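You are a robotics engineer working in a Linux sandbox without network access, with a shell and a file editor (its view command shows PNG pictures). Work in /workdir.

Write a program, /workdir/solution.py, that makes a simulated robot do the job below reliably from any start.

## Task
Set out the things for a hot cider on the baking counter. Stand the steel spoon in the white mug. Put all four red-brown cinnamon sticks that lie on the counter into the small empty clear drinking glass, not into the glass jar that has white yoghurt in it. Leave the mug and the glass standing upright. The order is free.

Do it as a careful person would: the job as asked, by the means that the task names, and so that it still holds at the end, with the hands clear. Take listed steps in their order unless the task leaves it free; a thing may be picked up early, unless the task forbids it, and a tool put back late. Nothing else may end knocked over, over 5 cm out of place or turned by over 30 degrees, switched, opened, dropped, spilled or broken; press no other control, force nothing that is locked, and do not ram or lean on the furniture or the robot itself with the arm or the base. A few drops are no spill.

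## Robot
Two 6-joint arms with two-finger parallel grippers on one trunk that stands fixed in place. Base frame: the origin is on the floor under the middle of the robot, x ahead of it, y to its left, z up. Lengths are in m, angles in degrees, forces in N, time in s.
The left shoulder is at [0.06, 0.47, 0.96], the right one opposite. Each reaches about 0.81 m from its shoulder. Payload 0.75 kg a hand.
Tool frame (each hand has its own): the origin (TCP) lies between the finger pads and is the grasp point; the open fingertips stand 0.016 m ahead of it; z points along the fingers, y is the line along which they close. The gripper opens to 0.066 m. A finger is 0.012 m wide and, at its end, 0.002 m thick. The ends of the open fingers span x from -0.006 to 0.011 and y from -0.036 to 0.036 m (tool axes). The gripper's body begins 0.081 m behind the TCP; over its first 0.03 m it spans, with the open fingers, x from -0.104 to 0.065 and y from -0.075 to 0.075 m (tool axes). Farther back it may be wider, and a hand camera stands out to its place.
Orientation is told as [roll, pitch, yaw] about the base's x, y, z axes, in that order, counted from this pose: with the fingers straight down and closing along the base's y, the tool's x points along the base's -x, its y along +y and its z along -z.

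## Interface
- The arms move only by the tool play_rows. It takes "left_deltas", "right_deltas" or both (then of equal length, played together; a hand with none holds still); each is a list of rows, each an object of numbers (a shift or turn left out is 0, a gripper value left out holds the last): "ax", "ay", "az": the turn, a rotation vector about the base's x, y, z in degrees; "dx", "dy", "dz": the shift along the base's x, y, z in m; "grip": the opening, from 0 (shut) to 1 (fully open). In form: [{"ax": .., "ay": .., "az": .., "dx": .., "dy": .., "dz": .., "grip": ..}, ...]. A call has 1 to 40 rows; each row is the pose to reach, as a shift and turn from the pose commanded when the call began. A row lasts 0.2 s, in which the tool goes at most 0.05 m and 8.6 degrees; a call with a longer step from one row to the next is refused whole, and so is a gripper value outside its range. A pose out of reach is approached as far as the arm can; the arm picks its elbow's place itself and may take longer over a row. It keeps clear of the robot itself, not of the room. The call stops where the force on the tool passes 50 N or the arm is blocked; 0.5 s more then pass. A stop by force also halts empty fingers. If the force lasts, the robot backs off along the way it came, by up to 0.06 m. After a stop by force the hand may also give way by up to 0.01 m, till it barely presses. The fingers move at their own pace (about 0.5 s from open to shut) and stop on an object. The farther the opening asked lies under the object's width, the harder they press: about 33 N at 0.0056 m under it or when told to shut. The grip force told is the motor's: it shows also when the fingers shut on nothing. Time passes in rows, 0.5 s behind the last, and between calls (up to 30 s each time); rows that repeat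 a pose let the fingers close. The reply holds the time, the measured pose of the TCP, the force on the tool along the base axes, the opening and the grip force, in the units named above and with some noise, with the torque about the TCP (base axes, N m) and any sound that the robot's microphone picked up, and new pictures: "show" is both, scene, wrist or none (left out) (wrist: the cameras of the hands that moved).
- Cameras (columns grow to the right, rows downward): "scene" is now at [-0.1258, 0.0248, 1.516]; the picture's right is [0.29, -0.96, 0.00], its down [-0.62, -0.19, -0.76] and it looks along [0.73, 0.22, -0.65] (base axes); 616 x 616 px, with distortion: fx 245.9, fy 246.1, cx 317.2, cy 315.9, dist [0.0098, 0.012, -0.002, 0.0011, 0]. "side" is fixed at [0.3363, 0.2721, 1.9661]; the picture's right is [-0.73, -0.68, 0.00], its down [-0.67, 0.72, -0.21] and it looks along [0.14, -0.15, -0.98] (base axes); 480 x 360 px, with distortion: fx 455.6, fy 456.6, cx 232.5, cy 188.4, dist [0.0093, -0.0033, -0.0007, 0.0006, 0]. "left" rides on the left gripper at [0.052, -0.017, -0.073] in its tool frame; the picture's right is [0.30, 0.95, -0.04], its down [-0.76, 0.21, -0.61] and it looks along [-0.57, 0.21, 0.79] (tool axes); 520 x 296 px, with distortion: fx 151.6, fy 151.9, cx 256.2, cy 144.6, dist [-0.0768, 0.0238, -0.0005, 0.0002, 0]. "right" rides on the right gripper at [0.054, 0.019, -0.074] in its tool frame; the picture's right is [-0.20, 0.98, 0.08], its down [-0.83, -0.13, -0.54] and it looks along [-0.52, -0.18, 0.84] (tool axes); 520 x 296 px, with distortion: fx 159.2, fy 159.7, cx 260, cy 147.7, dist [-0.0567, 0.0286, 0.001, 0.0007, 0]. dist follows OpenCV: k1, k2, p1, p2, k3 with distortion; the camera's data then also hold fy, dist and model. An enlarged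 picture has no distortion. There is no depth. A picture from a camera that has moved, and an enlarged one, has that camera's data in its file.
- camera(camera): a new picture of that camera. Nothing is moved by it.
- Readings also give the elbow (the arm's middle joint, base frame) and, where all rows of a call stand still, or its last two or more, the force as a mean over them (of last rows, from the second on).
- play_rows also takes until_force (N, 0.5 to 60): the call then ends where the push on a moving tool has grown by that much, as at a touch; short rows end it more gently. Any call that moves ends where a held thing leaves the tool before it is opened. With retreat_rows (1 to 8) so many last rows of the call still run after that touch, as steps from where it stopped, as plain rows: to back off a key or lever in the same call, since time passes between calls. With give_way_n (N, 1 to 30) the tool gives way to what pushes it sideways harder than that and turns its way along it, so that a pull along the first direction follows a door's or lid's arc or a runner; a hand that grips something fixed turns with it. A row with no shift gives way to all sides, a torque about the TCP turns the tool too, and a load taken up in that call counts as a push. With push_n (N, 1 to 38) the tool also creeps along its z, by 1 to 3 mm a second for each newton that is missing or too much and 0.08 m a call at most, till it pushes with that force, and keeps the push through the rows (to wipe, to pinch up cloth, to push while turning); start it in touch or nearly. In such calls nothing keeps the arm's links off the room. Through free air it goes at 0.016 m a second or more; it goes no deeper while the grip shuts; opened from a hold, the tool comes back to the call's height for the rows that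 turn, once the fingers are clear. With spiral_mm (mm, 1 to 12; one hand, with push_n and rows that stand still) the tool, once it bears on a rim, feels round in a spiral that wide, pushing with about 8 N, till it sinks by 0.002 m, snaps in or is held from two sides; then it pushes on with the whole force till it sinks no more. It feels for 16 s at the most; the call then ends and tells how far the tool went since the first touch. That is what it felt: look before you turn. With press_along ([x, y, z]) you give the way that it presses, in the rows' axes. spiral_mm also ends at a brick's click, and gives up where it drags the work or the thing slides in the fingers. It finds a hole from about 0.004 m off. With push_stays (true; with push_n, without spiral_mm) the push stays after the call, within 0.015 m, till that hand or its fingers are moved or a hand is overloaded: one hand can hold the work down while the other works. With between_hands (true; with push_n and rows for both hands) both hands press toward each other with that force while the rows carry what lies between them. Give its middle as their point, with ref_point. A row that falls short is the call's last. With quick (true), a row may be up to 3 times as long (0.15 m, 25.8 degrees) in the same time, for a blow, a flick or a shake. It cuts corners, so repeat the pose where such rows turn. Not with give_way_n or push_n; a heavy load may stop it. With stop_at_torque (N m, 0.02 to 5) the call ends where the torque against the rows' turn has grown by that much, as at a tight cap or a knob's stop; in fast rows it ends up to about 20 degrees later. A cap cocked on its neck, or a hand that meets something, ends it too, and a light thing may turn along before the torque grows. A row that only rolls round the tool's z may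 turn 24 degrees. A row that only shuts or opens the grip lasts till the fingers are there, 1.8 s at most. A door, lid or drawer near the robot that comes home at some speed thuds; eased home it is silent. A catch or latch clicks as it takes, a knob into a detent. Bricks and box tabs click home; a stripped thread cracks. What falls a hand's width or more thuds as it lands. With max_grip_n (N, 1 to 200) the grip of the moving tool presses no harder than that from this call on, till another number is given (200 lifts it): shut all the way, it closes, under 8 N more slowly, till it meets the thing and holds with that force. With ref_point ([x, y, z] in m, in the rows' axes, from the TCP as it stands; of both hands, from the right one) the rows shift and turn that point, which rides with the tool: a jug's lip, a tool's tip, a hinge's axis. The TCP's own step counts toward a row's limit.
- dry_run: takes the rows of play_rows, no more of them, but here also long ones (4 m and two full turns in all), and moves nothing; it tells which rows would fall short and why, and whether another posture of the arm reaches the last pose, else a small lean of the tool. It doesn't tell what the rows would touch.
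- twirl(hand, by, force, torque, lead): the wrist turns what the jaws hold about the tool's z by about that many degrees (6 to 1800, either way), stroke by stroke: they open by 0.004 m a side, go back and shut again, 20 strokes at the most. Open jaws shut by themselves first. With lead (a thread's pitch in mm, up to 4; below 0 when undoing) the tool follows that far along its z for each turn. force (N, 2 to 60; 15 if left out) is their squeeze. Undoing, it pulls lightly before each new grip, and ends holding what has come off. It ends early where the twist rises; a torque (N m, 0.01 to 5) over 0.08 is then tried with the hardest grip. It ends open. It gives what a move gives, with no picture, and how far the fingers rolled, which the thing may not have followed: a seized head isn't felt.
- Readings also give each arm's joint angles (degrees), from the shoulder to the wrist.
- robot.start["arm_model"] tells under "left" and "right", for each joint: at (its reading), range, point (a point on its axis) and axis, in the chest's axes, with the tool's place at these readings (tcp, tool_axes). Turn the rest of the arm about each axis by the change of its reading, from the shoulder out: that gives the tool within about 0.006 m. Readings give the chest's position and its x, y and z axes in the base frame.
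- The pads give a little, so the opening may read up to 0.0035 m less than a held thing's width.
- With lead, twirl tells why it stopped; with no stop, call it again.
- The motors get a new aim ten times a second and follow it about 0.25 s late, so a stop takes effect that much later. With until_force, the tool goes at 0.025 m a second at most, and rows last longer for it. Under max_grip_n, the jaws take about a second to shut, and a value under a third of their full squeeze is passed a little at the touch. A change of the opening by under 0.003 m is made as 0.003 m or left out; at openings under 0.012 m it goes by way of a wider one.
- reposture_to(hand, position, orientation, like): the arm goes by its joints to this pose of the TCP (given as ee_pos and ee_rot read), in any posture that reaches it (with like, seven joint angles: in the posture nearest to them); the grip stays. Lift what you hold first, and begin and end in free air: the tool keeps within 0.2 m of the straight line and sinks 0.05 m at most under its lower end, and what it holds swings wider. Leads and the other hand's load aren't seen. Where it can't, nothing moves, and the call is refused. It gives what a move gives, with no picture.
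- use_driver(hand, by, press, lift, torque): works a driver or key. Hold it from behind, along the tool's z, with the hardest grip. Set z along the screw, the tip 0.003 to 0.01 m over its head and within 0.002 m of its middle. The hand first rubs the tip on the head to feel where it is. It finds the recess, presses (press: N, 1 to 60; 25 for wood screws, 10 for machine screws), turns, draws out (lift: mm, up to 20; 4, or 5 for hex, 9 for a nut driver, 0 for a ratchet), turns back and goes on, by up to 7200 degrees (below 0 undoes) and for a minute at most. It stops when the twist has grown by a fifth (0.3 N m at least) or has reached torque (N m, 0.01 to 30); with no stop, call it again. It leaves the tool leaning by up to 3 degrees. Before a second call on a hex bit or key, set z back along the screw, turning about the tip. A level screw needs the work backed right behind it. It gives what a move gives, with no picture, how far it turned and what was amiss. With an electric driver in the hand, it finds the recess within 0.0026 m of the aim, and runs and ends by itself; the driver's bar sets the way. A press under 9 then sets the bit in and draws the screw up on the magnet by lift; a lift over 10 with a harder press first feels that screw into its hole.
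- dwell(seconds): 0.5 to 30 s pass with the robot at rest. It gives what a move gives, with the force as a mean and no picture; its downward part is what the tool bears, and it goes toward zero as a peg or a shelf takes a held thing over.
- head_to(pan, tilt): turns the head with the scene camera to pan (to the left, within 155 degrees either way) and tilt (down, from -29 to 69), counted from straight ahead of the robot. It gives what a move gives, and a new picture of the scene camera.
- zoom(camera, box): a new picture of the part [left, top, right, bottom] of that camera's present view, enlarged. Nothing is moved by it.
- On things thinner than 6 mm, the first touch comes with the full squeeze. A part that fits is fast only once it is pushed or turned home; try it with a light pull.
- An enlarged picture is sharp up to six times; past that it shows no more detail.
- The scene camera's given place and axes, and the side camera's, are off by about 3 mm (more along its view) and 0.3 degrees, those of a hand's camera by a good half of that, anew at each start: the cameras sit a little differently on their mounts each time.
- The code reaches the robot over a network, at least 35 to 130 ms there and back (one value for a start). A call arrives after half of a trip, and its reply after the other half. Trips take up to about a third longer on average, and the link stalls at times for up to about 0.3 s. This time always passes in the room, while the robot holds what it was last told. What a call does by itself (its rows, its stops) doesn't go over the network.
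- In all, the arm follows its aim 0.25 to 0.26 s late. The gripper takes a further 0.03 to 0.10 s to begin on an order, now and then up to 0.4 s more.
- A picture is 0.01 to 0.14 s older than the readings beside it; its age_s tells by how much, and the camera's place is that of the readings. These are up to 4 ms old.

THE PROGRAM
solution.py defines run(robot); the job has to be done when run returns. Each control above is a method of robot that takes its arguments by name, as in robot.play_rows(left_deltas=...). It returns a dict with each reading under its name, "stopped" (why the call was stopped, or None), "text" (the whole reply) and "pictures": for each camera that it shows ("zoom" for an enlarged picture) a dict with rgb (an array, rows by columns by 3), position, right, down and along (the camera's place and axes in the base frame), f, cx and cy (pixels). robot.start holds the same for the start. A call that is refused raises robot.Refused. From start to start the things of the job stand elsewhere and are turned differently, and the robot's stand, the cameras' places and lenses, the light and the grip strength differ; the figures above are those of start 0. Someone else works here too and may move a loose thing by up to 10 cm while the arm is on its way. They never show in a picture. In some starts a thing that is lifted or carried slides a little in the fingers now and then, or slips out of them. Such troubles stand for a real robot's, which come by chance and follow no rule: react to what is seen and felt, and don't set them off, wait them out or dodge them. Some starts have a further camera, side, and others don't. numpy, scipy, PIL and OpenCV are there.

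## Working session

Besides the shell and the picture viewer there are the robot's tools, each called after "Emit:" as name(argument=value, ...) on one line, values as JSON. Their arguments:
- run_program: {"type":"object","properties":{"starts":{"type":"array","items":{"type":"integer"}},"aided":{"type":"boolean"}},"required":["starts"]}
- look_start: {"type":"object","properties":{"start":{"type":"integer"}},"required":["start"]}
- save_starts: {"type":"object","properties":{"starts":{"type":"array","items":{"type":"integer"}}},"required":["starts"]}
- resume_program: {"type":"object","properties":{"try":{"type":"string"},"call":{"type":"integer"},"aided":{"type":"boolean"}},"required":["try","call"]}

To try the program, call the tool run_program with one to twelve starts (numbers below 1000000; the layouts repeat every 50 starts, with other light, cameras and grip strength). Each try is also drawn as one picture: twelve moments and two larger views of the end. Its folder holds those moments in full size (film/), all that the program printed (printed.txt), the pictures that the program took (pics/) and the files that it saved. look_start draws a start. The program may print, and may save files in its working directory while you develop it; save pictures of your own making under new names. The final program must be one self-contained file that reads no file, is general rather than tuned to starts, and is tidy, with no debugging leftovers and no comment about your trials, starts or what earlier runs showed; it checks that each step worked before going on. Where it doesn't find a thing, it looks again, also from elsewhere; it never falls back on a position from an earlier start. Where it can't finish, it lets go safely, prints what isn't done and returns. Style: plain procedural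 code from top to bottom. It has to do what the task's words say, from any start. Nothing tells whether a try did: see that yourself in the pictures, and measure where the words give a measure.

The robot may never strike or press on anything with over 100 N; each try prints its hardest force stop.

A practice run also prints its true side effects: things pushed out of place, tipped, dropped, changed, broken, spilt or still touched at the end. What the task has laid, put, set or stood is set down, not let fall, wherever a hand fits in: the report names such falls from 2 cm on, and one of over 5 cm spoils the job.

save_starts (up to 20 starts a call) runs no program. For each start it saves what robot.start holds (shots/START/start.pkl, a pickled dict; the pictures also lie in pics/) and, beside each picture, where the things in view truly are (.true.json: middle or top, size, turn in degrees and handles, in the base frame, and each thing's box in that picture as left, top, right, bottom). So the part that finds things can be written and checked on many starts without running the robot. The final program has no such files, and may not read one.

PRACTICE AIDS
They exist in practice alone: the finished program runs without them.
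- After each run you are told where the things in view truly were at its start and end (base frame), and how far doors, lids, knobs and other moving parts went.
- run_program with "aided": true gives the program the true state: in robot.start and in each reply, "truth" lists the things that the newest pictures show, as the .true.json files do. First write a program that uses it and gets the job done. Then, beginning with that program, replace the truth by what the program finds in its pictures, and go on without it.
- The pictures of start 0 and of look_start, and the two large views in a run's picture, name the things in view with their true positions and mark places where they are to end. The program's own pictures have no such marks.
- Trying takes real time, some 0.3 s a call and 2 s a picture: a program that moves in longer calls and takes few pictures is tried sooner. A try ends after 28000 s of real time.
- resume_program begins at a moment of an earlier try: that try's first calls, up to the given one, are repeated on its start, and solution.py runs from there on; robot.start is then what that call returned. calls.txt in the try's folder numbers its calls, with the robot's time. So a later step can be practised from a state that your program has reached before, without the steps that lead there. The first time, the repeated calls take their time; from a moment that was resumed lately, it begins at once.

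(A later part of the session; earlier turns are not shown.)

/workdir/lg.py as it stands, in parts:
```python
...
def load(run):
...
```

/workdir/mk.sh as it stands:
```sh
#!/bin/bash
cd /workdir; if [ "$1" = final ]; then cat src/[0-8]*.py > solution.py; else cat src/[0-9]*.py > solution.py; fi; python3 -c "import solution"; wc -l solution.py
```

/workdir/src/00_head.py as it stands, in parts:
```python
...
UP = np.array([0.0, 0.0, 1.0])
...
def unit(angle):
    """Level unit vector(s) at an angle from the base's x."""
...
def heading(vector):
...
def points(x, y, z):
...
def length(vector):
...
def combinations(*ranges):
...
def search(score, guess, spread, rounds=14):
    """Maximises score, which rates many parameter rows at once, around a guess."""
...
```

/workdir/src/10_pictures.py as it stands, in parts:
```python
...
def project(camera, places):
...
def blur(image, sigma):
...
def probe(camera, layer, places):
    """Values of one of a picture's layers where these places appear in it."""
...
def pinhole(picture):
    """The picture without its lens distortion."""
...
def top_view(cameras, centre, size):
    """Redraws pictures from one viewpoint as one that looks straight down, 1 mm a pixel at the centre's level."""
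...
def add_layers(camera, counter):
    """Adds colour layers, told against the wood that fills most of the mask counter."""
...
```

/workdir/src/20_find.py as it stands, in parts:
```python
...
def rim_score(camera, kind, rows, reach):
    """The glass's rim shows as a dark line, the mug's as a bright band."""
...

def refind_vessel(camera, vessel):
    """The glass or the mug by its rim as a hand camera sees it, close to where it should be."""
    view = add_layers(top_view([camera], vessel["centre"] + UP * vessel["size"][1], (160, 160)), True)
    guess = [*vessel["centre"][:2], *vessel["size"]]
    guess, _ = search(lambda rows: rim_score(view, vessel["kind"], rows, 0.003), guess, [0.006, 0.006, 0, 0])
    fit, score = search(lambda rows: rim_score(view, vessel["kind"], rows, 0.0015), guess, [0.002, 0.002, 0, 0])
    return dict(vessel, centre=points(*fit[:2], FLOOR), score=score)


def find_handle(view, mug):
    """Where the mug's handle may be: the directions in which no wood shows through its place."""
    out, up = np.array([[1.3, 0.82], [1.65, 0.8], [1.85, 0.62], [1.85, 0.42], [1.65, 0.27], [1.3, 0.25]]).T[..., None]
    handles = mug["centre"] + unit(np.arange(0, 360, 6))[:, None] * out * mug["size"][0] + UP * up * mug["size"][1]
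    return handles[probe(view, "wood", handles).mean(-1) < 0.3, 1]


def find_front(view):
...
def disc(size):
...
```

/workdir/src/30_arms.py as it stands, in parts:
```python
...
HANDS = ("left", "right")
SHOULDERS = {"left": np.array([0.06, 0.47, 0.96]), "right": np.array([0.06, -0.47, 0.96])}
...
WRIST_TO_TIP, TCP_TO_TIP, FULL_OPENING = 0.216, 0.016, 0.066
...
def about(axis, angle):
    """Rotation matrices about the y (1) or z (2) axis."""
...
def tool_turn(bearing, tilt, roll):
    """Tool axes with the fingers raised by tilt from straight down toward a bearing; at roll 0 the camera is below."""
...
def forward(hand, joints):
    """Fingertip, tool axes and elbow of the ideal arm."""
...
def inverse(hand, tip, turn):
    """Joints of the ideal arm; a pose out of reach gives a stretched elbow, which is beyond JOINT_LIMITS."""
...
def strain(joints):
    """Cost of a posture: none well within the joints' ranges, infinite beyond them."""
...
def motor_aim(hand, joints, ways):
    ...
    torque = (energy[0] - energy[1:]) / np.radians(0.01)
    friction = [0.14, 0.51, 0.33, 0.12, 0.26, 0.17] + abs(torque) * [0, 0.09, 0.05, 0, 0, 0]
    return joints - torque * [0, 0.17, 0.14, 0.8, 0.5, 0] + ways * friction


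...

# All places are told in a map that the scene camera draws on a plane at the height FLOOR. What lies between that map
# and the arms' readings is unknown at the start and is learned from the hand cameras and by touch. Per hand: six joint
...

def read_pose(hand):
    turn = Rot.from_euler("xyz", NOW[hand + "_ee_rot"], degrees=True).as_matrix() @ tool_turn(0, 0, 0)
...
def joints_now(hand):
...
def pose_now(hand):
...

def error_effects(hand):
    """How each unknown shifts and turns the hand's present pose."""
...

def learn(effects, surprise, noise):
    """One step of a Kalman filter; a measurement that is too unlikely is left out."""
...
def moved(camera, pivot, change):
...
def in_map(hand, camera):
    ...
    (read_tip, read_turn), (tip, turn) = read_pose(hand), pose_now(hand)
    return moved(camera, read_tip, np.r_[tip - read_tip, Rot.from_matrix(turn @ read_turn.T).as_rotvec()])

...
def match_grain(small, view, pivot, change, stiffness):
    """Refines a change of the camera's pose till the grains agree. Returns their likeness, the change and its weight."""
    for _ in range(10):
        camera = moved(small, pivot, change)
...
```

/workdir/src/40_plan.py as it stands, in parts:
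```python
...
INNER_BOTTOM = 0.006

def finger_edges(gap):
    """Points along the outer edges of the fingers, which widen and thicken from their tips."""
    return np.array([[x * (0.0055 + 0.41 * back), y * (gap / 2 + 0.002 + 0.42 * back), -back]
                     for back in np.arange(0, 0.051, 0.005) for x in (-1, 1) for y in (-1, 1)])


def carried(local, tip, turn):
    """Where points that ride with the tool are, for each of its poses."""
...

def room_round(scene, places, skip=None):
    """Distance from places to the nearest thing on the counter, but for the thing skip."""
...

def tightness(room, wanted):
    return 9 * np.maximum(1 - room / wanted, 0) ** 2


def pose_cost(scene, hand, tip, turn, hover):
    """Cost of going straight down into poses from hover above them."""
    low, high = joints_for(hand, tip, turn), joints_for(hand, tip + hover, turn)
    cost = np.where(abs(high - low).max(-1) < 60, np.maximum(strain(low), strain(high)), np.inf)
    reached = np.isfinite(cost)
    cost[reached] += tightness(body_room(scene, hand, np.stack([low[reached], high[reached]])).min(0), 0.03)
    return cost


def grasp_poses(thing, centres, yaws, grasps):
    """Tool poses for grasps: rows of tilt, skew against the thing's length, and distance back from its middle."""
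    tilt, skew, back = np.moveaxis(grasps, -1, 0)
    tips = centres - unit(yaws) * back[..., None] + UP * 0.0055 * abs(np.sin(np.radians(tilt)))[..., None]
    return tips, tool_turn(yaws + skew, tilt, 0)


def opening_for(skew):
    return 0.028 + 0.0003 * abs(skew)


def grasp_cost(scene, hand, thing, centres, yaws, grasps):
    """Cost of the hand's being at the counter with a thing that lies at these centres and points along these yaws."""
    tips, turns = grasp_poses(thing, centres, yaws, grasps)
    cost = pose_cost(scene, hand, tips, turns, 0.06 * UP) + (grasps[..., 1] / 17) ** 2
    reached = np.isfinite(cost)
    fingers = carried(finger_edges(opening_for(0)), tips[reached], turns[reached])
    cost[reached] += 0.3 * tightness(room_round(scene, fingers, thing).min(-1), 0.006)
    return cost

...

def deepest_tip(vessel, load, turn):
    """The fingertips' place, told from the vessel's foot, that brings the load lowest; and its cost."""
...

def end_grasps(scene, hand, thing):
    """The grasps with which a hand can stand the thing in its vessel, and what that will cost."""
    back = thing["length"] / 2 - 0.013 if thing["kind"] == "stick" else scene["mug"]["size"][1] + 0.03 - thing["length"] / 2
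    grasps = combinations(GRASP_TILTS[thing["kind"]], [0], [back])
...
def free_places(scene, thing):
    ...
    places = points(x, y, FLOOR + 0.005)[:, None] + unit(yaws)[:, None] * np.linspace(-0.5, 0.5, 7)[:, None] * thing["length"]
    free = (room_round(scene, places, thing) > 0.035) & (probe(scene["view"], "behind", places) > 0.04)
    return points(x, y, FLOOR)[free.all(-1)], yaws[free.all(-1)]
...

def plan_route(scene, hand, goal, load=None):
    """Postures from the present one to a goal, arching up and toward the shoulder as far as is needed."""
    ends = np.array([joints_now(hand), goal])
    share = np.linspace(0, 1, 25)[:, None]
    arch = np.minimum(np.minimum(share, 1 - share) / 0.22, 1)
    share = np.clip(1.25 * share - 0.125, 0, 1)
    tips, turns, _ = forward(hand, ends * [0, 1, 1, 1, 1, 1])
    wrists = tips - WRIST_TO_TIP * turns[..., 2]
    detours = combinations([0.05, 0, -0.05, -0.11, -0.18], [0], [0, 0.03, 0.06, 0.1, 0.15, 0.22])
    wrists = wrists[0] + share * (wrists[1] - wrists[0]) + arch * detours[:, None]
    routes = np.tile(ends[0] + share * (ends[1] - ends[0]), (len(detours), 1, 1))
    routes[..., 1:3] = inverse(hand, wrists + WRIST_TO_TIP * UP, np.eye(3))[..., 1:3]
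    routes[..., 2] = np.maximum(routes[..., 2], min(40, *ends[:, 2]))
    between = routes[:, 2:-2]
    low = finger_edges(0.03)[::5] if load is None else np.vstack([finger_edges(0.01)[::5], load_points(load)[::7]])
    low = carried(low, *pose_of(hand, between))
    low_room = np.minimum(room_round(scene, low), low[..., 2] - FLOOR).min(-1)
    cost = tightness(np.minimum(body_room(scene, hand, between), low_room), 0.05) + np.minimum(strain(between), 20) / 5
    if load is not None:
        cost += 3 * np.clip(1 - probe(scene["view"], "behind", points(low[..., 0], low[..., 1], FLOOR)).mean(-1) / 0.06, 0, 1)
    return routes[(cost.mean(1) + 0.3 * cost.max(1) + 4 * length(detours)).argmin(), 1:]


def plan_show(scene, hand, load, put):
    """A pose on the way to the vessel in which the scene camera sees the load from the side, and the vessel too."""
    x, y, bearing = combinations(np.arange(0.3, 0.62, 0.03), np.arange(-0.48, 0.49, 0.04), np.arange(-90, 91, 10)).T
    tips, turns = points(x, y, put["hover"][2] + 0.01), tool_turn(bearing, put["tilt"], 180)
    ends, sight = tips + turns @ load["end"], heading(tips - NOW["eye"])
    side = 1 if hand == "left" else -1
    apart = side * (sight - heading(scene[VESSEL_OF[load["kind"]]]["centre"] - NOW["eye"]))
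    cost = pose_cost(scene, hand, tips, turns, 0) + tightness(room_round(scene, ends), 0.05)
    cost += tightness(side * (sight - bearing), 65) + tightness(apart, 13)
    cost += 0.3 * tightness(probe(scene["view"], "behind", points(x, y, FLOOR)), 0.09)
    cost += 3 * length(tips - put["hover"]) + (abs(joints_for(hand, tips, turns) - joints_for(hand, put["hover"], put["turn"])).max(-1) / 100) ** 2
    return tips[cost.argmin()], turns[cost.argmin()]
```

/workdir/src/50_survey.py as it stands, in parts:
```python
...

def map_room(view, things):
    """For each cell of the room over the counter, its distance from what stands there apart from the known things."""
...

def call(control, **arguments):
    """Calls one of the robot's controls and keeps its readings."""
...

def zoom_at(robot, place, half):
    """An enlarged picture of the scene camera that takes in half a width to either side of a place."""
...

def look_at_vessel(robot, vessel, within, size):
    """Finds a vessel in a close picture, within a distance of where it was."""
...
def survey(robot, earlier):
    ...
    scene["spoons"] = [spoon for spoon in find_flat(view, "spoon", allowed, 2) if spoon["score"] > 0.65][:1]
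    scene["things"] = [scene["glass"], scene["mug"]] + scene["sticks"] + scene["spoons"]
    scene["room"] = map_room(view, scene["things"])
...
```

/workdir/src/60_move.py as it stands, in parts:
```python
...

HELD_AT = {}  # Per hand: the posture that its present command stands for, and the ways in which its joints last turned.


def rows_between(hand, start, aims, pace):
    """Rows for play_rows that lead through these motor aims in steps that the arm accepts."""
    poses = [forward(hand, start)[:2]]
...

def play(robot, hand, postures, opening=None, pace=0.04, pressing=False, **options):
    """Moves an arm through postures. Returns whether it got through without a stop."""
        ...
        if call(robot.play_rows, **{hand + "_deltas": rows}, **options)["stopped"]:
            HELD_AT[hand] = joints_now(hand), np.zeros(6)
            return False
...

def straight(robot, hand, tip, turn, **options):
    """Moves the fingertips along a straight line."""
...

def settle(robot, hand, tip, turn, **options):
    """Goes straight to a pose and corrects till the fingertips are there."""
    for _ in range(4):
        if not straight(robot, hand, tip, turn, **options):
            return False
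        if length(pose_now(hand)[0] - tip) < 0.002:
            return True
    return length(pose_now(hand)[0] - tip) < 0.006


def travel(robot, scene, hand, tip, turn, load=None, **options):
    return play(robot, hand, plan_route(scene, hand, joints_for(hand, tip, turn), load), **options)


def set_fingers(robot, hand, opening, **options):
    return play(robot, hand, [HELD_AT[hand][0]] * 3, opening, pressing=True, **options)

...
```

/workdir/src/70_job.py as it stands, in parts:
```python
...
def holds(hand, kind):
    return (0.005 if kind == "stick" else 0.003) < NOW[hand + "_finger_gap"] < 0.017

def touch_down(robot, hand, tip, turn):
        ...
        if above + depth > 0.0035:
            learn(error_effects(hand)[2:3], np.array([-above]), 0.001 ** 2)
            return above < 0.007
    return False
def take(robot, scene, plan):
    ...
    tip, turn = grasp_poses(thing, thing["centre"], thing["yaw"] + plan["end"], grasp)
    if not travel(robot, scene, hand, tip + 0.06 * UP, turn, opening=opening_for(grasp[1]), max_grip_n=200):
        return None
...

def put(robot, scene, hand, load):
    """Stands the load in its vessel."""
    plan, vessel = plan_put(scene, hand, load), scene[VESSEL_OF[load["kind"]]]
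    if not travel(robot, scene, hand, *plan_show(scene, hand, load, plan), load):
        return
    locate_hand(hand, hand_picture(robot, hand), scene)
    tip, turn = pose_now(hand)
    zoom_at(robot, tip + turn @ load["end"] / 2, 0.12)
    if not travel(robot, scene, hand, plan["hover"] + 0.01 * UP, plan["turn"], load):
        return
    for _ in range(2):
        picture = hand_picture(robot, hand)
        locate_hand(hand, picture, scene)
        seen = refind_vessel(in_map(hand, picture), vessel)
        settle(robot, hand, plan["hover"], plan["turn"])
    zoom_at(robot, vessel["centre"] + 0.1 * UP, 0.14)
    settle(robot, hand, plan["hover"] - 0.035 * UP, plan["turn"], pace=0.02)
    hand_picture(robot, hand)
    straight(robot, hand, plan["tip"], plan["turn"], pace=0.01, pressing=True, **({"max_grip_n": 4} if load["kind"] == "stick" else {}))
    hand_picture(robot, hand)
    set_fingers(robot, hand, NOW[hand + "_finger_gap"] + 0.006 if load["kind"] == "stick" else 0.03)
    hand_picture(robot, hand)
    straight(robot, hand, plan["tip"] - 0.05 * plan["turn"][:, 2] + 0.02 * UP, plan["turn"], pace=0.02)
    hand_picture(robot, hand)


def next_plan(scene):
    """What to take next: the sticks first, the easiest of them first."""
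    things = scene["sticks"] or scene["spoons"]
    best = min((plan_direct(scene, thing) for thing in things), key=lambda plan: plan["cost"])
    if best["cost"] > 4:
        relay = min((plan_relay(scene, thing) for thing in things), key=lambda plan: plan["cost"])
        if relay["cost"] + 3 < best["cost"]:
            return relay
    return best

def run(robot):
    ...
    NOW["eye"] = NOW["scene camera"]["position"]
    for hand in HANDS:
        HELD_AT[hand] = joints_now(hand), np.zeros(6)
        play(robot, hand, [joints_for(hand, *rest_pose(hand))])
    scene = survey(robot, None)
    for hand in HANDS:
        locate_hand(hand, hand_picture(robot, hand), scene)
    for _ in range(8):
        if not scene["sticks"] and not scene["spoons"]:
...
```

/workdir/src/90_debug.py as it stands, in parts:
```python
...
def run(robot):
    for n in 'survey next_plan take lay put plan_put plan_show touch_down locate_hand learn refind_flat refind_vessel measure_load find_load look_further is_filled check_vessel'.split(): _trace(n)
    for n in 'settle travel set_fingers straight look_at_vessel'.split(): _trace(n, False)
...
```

```bash
cd /workdir && cat > ed.py <<'E'
def rep(f,old,new):
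    s=open('/workdir/src/'+f).read(); assert s.count(old)==1,(s.count(old),old); open('/workdir/src/'+f,'w').write(s.replace(old,new))
def span(f,a,b,new):
    s=open('/workdir/src/'+f).read(); i=s.index(a); j=s.index(b,i) if b else len(s); open('/workdir/src/'+f,'w').write(s[:i]+new+s[j:])
E
python3 - <<'E'
from ed import *
rep('30_arms.py','[0.14, 0.51, 0.33, 0.12, 0.26, 0.17]','[0.14, 0.51, 0.22, 0.12, 0.16, 0.13]')
span('30_arms.py','# All places are told','def read_pose','''# All places are told in a map that the scene camera draws on a plane at the nominal height FLOOR. What lies between
# that map and the arms' readings is unknown at first and is learned from the hand cameras and by touch.
FLOOR = 0.9
DOUBTS = {"left joints": [1.2, 0.15, 0.15, 2.2, 1.4, 2.5], "left camera": [0.0028] * 3,
          "right joints": [1.2, 0.15, 0.15, 2.2, 1.4, 2.5], "right camera": [0.0028] * 3,
          "map shift": [0.0035] * 3, "map turn": [0.55] * 3, "counter height": [0.012], "local shift": [0.002] * 3}
SIGMAS = np.concatenate(list(DOUBTS.values()))
PARTS = np.repeat(list(DOUBTS), [len(doubt) for doubt in DOUBTS.values()])
ERRORS = {"mean": np.zeros(len(SIGMAS)), "cover": np.diag(SIGMAS ** 2)}
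NOW = {}


def map_errors(errors):
    """The shift, turn and scale about the scene camera that lead from the base frame to the map."""
    depth = NOW["eye"][2] - FLOOR
    return (errors[PARTS == "map shift"] + errors[PARTS == "local shift"],
            Rot.from_rotvec(errors[PARTS == "map turn"], degrees=True).as_matrix(),
            depth / (depth - errors[PARTS == "counter height"]))


def pose_of(hand, joints, errors=None):
    """Fingertips and tool axes in the map when the arm reads these joints."""
    errors = ERRORS["mean"] if errors is None else errors
    shift, twist, scale = map_errors(errors)
    tip, turn, _ = forward(hand, joints + errors[PARTS == hand + " joints"])
    return NOW["eye"] + scale * (tip + shift - NOW["eye"]) @ twist.T, twist @ turn


def joints_for(hand, tip, turn):
    """The joint readings that bring the fingertips to a pose in the map."""
    shift, twist, scale = map_errors(ERRORS["mean"])
    joints = inverse(hand, NOW["eye"] + (tip - NOW["eye"]) @ twist / scale - shift, twist.T @ turn)
    return joints - ERRORS["mean"][PARTS == hand + " joints"]


''')
span('30_arms.py','def error_effects','def learn','''def error_effects(hand, of_camera):
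    """How each unknown shifts and turns the hand's present pose, or that of its camera."""
    (tip, turn), joints, columns = pose_now(hand), joints_now(hand), []
    for step in np.diag(SIGMAS) * 0.01:
        new_tip, new_turn = pose_of(hand, joints, ERRORS["mean"] + step)
        columns.append(np.r_[new_tip - tip, Rot.from_matrix(new_turn @ turn.T).as_rotvec()] / step.sum())
    effects = np.array(columns).T
    effects[:3, PARTS == hand + " camera"] = turn * of_camera
    return effects


def forget_local_shift():
    kept = PARTS != "local shift"
    ERRORS.update(mean=ERRORS["mean"] * kept, cover=ERRORS["cover"] * np.outer(kept, kept) + np.diag(SIGMAS ** 2 * ~kept))


''')
rep('30_arms.py','''    return moved(camera, read_tip, np.r_[tip - read_tip, Rot''','''    shift = tip - read_tip + turn @ ERRORS["mean"][PARTS == hand + " camera"]
    return moved(camera, read_tip, np.r_[shift, Rot''')
rep('30_arms.py','error_effects(hand)\n    noise = np.diag(np.square([0.0017]','error_effects(hand, True)\n    noise = np.diag(np.square([0.0013]')

span('40_plan.py','def finger_edges','def carried','''def finger_edges(gap):
    """Points along the outer edges of the fingers, which widen and thicken from their tips."""
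    return np.array([[x * (0.006 + 0.41 * back) + 0.003 - 0.05 * back, y * (gap / 2 + 0.002 + 0.42 * back), -back]
                     for back in np.arange(0, 0.051, 0.005) for x in (-1, 1) for y in (-1, 1)])


''')
rep('40_plan.py','''    tips = centres - unit(yaws) * back[..., None] + UP * 0.0055 * abs(np.sin(np.radians(tilt)))[..., None]
''','''    lowest_corner = np.sin(np.radians(tilt)) * np.where(tilt > 0, 0.009, -0.003)
    tips = centres - unit(yaws) * back[..., None] + UP * lowest_corner[..., None]
''')
rep('40_plan.py','scene["mug"]["size"][1] + 0.03 -','scene["mug"]["size"][1] + 0.012 -')
span('40_plan.py','def deepest_tip','def end_grasps','''def rate_ends(vessel, load, turn, ends):
    """Cost of letting the load go with its free end at these places, told from the middle of the vessel's foot."""
    local = (np.vstack([finger_edges(0.012), load_points(load)]) - load["end"]) @ turn.T
    room = wall_room(vessel, ends[:, None] + local).min(-1)
    return tightness(room, 0.008) + ((ends[:, 2] - INNER_BOTTOM) / 0.02) ** 2 - 10 * room


def put_stages(vessel, load, turns, bearings, ends):
    """The fingertips' places on the way in: short of the vessel to look into it, above it, and where they let go."""
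    tips = vessel["centre"] + ends - turns @ load["end"]
    hovers = tips + UP * (vessel["size"][1] + 0.018 - ends[..., 2:])
    peeks = hovers + 0.008 * UP
    if load["kind"] == "stick":
        peeks[..., :2] = (vessel["centre"] - 0.046 * unit(bearings))[..., :2]
    return peeks, hovers, tips


def plan_put(scene, hand, load):
    """The best way for a hand to stand its load in the vessel."""
    vessel, plans = scene[VESSEL_OF[load["kind"]]], []
    bearings = np.arange(-120, 121, 4)
    ends = combinations(np.arange(-0.024, 0.025, 0.002), [0], INNER_BOTTOM + np.arange(0.002, 0.04, 0.002))
    for tilt in range(10, 91, 5):
        along = tool_turn(0, tilt, 180) @ load["along"]
        lean = np.degrees(np.arctan2(along[0], -along[2]))
        if abs(lean) < 27:
            rates, turns = rate_ends(vessel, load, tool_turn(0, tilt, 180), ends), tool_turn(bearings, tilt, 180)
            peeks, hovers, tips = put_stages(vessel, load, turns, bearings, about(2, bearings) @ ends[rates.argmin()])
            costs = pose_cost(scene, hand, [tips, hovers, peeks], turns) + rates.min() + (lean / 25) ** 2 + (bearings / 150) ** 2
            best = costs.argmin()
            plans.append({"cost": costs[best], "turn": turns[best], "peek": peeks[best], "bearing": bearings[best], "tilt": tilt})
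    return min(plans, key=lambda plan: plan["cost"], default={"cost": np.inf})


def plan_spot(vessel, load, plan, cameras):
    """Where in the vessel the load goes: clear of the wall, and of the sticks that these cameras see in it."""
    across = np.arange(-0.024, 0.025, 0.002)
    ends = combinations(across, across, INNER_BOTTOM + np.arange(0.002, 0.04, 0.003))
    ends = ends[wall_room(vessel, ends) > 0.007]
    cost = rate_ends(vessel, load, plan["turn"], ends)
    if load["kind"] == "stick":
        shaft = np.linspace(ends, ends * [1, 1, 0] + UP * (vessel["size"][1] + 0.005), 16, axis=1)
        room = np.max([room_from_sticks(camera, vessel["centre"] + shaft) for camera in cameras], 0)
        cost += (tightness(room, 0.014) * (shaft[..., 2] / 0.035) ** 2).max(-1)
        cost -= 120 * np.minimum(abs(ends @ unit(plan["bearing"] + 90)), 0.009)
    return put_stages(vessel, load, plan["turn"], plan["bearing"], ends[cost.argmin()])[1:]


''')
span('40_plan.py','def pose_cost','def grasp_poses','''def pose_cost(scene, hand, stages, turns):
    """Cost of going straight through stages, each of which holds a place of the fingertips for each of the turns."""
    joints = np.array([joints_for(hand, tips, turns) for tips in stages])
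    cost = np.where(np.ptp(joints, axis=0).max(-1) < 60, strain(joints).max(0), np.inf)
    reached = np.isfinite(cost)
    cost[reached] += crowding(scene, *arm_balls(hand, joints[:, reached]), 0.03).max(0)
    return cost


''')
span('40_plan.py','def room_round','def pose_cost','''def tightness(room, wanted):
    return 9 * np.maximum(1 - room / wanted, 0) ** 2


def room_from_clutter(scene, places):
    return ndimage.map_coordinates(scene["room"], np.moveaxis((places - ROOM_CORNER) / ROOM_CELL, -1, 0), order=1, mode="nearest")


def room_from_things(scene, places, skip=None):
    """Distance from places to the nearest of the job's things, but for the thing skip."""
    room = np.ones(places.shape[:-1])
    for x, y, radius, top in posts_of(thing for thing in things_of(scene) if thing is not skip):
        beside, above = np.hypot(places[..., 0] - x, places[..., 1] - y) - radius, places[..., 2] - top
        room = np.minimum(room, np.where((beside > 0) & (above > 0), np.hypot(beside, above), np.maximum(beside, above)))
    return room


def crowding(scene, balls, radii, wanted):
    """Cost of balls that come nearer than wanted to anything. The map of the clutter is rough and counts for less."""
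    sure = np.minimum(room_from_things(scene, balls), balls[..., 2] - FLOOR + 0.012) - radii
    rough = np.maximum(room_from_clutter(scene, balls) - radii, -0.02)
    return tightness(sure.min(-1), wanted) + 0.5 * tightness(rough.min(-1), wanted)


def arm_balls(hand, joints):
    """The gripper's body and the forearm as balls and their radii."""
    balls = carried(BODY[:, :3], *pose_of(hand, joints))
    forearm = balls[..., -1:, :] + (forward(hand, joints)[2][..., None, :] - balls[..., -1:, :]) * [[0.2], [0.4], [0.6]]
    return np.concatenate([balls, forearm], -2), np.r_[BODY[:, 3], [0.035] * 3]


''')
rep('40_plan.py','pose_cost(scene, hand, tips, turns, 0.06 * UP)','pose_cost(scene, hand, [tips, tips + 0.06 * UP], turns)')
rep('40_plan.py','''    cost[reached] += 0.3 * tightness(room_round(scene, fingers, thing).min(-1), 0.006)''','''    room = np.minimum(room_from_things(scene, fingers, thing), np.maximum(room_from_clutter(scene, fingers), 0))
    cost[reached] += 0.3 * tightness(room.min(-1), 0.006)''')
rep('40_plan.py','''    free = (room_round(scene, places, thing) > 0.035) & (probe''','''    room = np.minimum(room_from_things(scene, places, thing), room_from_clutter(scene, places))
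    free = (room > 0.035) & (probe''')
span('40_plan.py','def plan_route',None,'''def plan_route(scene, hand, goal, load=None):
    """Postures from the present one to a goal, arching up and toward the shoulder as far as is needed."""
    ends = np.array([joints_now(hand), goal])
    share = np.linspace(0, 1, 25)[:, None]
    arch, share = np.minimum(np.minimum(share, 1 - share) / 0.2, 1), np.clip(1.25 * share - 0.125, 0, 1)
    tips, turns, _ = forward(hand, ends * [0, 1, 1, 1, 1, 1])
    wrists = tips - WRIST_TO_TIP * turns[..., 2]
    detours = combinations([0, 0.05, -0.05, -0.11, -0.18], [0], [0, 0.03, 0.06, 0.1, 0.15, 0.22])
    wrists = wrists[0] + share * (wrists[1] - wrists[0]) + arch * detours[:, None]
    routes = np.tile(ends[0] + share * (ends[1] - ends[0]), (len(detours), 1, 1))
    routes[..., 1:3] = inverse(hand, wrists + WRIST_TO_TIP * UP, np.eye(3))[..., 1:3]
    routes[..., 1:3] += np.maximum(min(40, *ends[:, 2]) - routes[..., 2:3], 0) * [-0.5, 1]
    raised = (routes[0, :, 1:3] - routes[..., 1:3]).sum(-1) * np.cos(np.radians(routes[..., 3]))
    routes[..., 4] = np.clip(routes[..., 4] + raised, min(30, *ends[:, 4]), max(118, *ends[:, 4]))
    between = routes[:, 2:-2]
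    low = finger_edges(0.03)[::5] if load is None else np.vstack([finger_edges(0.01)[::5], load_points(load)[::7]])
    low = carried(low, *pose_of(hand, between))
    cost = crowding(scene, *arm_balls(hand, between), 0.05) + crowding(scene, low, 0, 0.05) + np.minimum(strain(between), 10) / 5
    if load is not None:  # What slips out should land on the counter, and not from high up.
        behind = probe(scene["view"], "behind", points(low[..., 0], low[..., 1], FLOOR)).mean(-1)
        cost += 3 * np.clip(1 - behind / 0.07, 0, 1) + 3 * low[..., 2].mean(-1)
    return routes[(cost.mean(1) + 0.3 * cost.max(1) + 4 * length(detours)).argmin(), 1:]


def plan_show(scene, hand, load, put):
    """A pose on the way to the vessel in which the scene camera sees the load from the side, against bare wood."""
    x, y, bearing = combinations(np.arange(0.3, 0.62, 0.03), np.arange(-0.48, 0.49, 0.04), np.arange(-100, 101, 10)).T
    turns = tool_turn(bearing, put["tilt"], 180)
    tips = points(x, y, FLOOR + 0.06 - (put["turn"] @ load["end"])[2])
    hanging, sight, side = carried(load_points(load)[:9:2], tips, turns), heading(tips - NOW["eye"]), np.sign(SHOULDERS[hand][1])
    cost = pose_cost(scene, hand, [tips], turns) + crowding(scene, hanging, 0, 0.05)
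    cost += tightness(side * (sight - bearing), 70) + 4 * (1 - probe(scene["view"], "bare", hanging).mean(-1))
    cost += 0.3 * tightness(probe(scene["view"], "behind", points(x, y, FLOOR)), 0.09) + 3 * length(tips - put["peek"])
    cost += (abs(joints_for(hand, tips, turns) - joints_for(hand, put["peek"], put["turn"])).max(-1) / 150) ** 2
    return tips[cost.argmin()], turns[cost.argmin()]
''')
span('20_find.py','def refind_vessel','def find_handle','''def refind_vessel(camera, vessel):
    """The glass or the mug by its rim as a hand camera sees it, close to where it should be."""
    view = add_layers(top_view([camera], vessel["centre"] + UP * vessel["size"][1], (160, 160)), True)
    guess = [*vessel["centre"][:2], *vessel["size"]]
    guess, _ = search(lambda rows: rim_score(view, vessel["kind"], rows, 0.003), guess, [0.005, 0.005, 0, 0])
    fit, score = search(lambda rows: rim_score(view, vessel["kind"], rows, 0.0015), guess, [0.002, 0.002, 0, 0])
    return dict(vessel, centre=points(*fit[:2], FLOOR), score=score)


def room_from_sticks(camera, places):
    """How far at least these places are from anything that the camera sees red."""
    camera["apart"] = ndimage.distance_transform_edt(blur(camera["red"], 1.5) < 0.17)
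    return probe(camera, "apart", places) * ((places - camera["position"]) @ camera["along"]) / camera["f"]


''')
span('50_survey.py','def map_room','def call','''def things_of(scene):
    return [scene["glass"], scene["mug"]] + scene["sticks"] + scene["spoons"]


def mark_clutter(view, scene):
    """Adds a layer to a top view that tells where the counter is hidden by something other than the job's things."""
    hidden = np.uint8((view["bare"] == 0) & (scene["view"]["behind"] > 0))
    for x, y, radius, top in posts_of(things_of(scene)):
        shell = np.vstack([points(x, y, z) + (radius + 0.005) * unit(np.arange(0, 360, 20)) for z in (FLOOR, top)])
        cv2.fillConvexPoly(hidden, cv2.convexHull(np.int32(project(view, shell))), 0)
    labels, _ = ndimage.label(hidden)
    hidden[(np.bincount(labels.ravel()) < 700)[labels]] = 0
    hidden = cv2.morphologyEx(cv2.morphologyEx(hidden, cv2.MORPH_CLOSE, disc(45)), cv2.MORPH_OPEN, disc(21))
    view["clear"] = 1 - np.float32(hidden)


def map_room(scene):
    """For each cell of the room over the counter, its distance from the clutter."""
    mark_clutter(scene["view"], scene)
    cells = ROOM_CORNER + ROOM_CELL * np.moveaxis(np.indices(ROOM_CELLS), 0, -1)
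    solid = np.logical_and.accumulate(probe(scene["view"], "clear", cells) < 0.5, -1) & (cells[..., 2] < FLOOR + 0.27)
    solid[[0, -1]] = solid[:, [0, -1]] = False
    return ROOM_CELL * (ndimage.distance_transform_edt(~solid) - 0.5)


''')
span('50_survey.py','def zoom_at','def look_at_vessel','''def zoom_at(robot, place, half, name="scene", camera=None):
    """An enlarged picture that takes in half a width to either side of a place; camera is that camera's whole view."""
    camera = camera or NOW["scene camera"]
    size = np.array(camera["rgb"].shape[1::-1])
    reach = size / size[1] * half * camera["f"] / ((place - camera["position"]) @ camera["along"])
    box = np.clip(np.clip(project(camera, place), 0, size) + [-reach, reach], 0, size)
    return pinhole(call(robot.zoom, camera=name, box=[int(side) for side in box.ravel()])["pictures"]["zoom"])


''')
span('50_survey.py','    scene["things"] =',None,'''    scene["sticks"] = [stick for stick in scene["sticks"] if probe(view, "bare", stick["centre"] + 0.06 * unit(np.arange(0, 360, 10))).mean() > 0.55]
    scene["room"] = map_room(scene)
    for hand in HANDS:
        forget_local_shift()
        locate_hand(hand, hand_picture(robot, hand), scene)
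    return scene
''')
span('60_move.py','HELD_AT = {}','def rows_between','''# Per hand: the posture that it is held at, the ways in which its joints last turned, and the motors' aim.
HELD_AT = {}


''')
span('60_move.py','def play','def straight','''def hold_at(hand, joints, ways):
    HELD_AT[hand] = joints, ways, motor_aim(hand, joints, ways)


def play(robot, hand, postures, opening=None, pace=0.04, pressing=False):
    """Moves an arm through postures. Returns whether it got through without a stop."""
    (joints, ways, start), aims = HELD_AT[hand], []
    for posture in postures:
        ways, joints = np.clip(ways + (posture - joints) / 0.1, -1, 1), posture
        aims.append(motor_aim(hand, joints, ways))
    poses = poses_between(hand, start, aims, pace)
    grip = {} if opening is None else {"grip": float(np.clip(opening / FULL_OPENING, 0, 1))}
    for first in range(0, len(poses) - 1, 40):
        origin, attitude = poses[first]
        steps = [np.r_[place - origin, Rot.from_matrix(turn @ attitude.T).as_rotvec(degrees=True)]
                 for place, turn in poses[first + 1:first + 41]]
        rows = [dict(zip(("dx", "dy", "dz", "ax", "ay", "az"), step.tolist()), **grip) for step in steps]
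        if call(robot.play_rows, **{hand + "_deltas": rows})["stopped"]:
            HELD_AT[hand] = joints_now(hand), ways, joints_now(hand)
            return False
    hold_at(hand, joints if pressing else joints_now(hand), ways)
    return True


''')
rep('60_move.py','''def rows_between(hand, start, aims, pace):
    """Rows for play_rows that''','''def poses_between(hand, start, aims, pace):
    """Poses of the TCP that''')
span('60_move.py','def settle','def set_fingers','''def settle(robot, hand, tip, turn, **options):
    """Goes straight to a pose and corrects till the fingertips are there."""
    for wanted in (0.0018, 0.002, 0.003, 0.006):
        if not straight(robot, hand, tip, turn, **options):
            return False
        if length((pose_now(hand)[0] - tip) * [1, 1, 0.5]) < wanted:
            return True
    return False


def travel(robot, scene, hand, tip, turn, load=None, **options):
    forget_local_shift()
    return play(robot, hand, plan_route(scene, hand, joints_for(hand, tip, turn), load), **options)


''')
rep('70_job.py','(0.005 if kind == "stick" else 0.003) <','0.0012 <')
rep('70_job.py','error_effects(hand)','error_effects(hand, False)')
rep('70_job.py',', max_grip_n=200','')
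rep('70_job.py','HELD_AT[hand] = joints_now(hand), np.zeros(6)','hold_at(hand, joints_now(hand), np.zeros(6))')
rep('70_job.py','''    for hand in HANDS:
        locate_hand(hand, hand_picture(robot, hand), scene)
''','')
rep('70_job.py','*rest_pose(hand))\n        scene','*rest_pose(hand), opening=None if holds(hand, 0) and NOW[hand + "_grasp_force"] > 5 else FULL_OPENING)\n        scene')
rep('70_job.py','above < 0.007','above < 0.009')
rep('70_job.py','range(8)','range(10)')
span('70_job.py','def put','def next_plan','''def put(robot, scene, hand, load):
    """Stands the load in its vessel."""
    plan, vessel = plan_put(scene, hand, load), scene[VESSEL_OF[load["kind"]]]
    hand_picture(robot, hand)
    if not travel(robot, scene, hand, *plan_show(scene, hand, load, plan), load):
        return
    locate_hand(hand, hand_picture(robot, hand), scene)
    tip, turn = pose_now(hand)
    zoom_at(robot, tip + turn @ load["end"] / 2, 0.12)
    side_view = add_layers(zoom_at(robot, vessel["centre"] + 0.05 * UP, 0.2), True)
    if not travel(robot, scene, hand, plan["peek"], plan["turn"], load):
        return
    picture = hand_picture(robot, hand)
    locate_hand(hand, picture, scene)
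    close = in_map(hand, zoom_at(robot, vessel["centre"] + UP * vessel["size"][1], 0.07, hand, in_map(hand, picture)))
    zoom_at(robot, vessel["centre"] + 0.1 * UP, 0.14)
    seen = refind_vessel(close, vessel)
    if load["kind"] == "stick":
        if seen["score"] < 0.3:
            raise RuntimeError("glass moved")
        vessel = seen
    hover, tip = plan_spot(vessel, load, plan, [add_layers(close, True), scene["view"]])
    settle(robot, hand, hover, plan["turn"])
    hand_picture(robot, hand)
    settle(robot, hand, hover - 0.022 * UP, plan["turn"], pace=0.02)
    hand_picture(robot, hand)
    straight(robot, hand, tip, plan["turn"], pace=0.01, pressing=True)
    picture = in_map(hand, hand_picture(robot, hand))
    zoom_at(robot, vessel["centre"] + UP * vessel["size"][1], 0.05, hand, picture)
    set_fingers(robot, hand, NOW[hand + "_finger_gap"] + 0.008 if load["kind"] == "stick" else 0.03)
    straight(robot, hand, tip - 0.05 * plan["turn"][:, 2] + 0.02 * UP, plan["turn"], pace=0.02)
    hand_picture(robot, hand)


''')
rep('90_debug.py',"plan_put plan_show","plan_put plan_spot plan_show")
E
./mk.sh
```

```text
1118 solution.py
```

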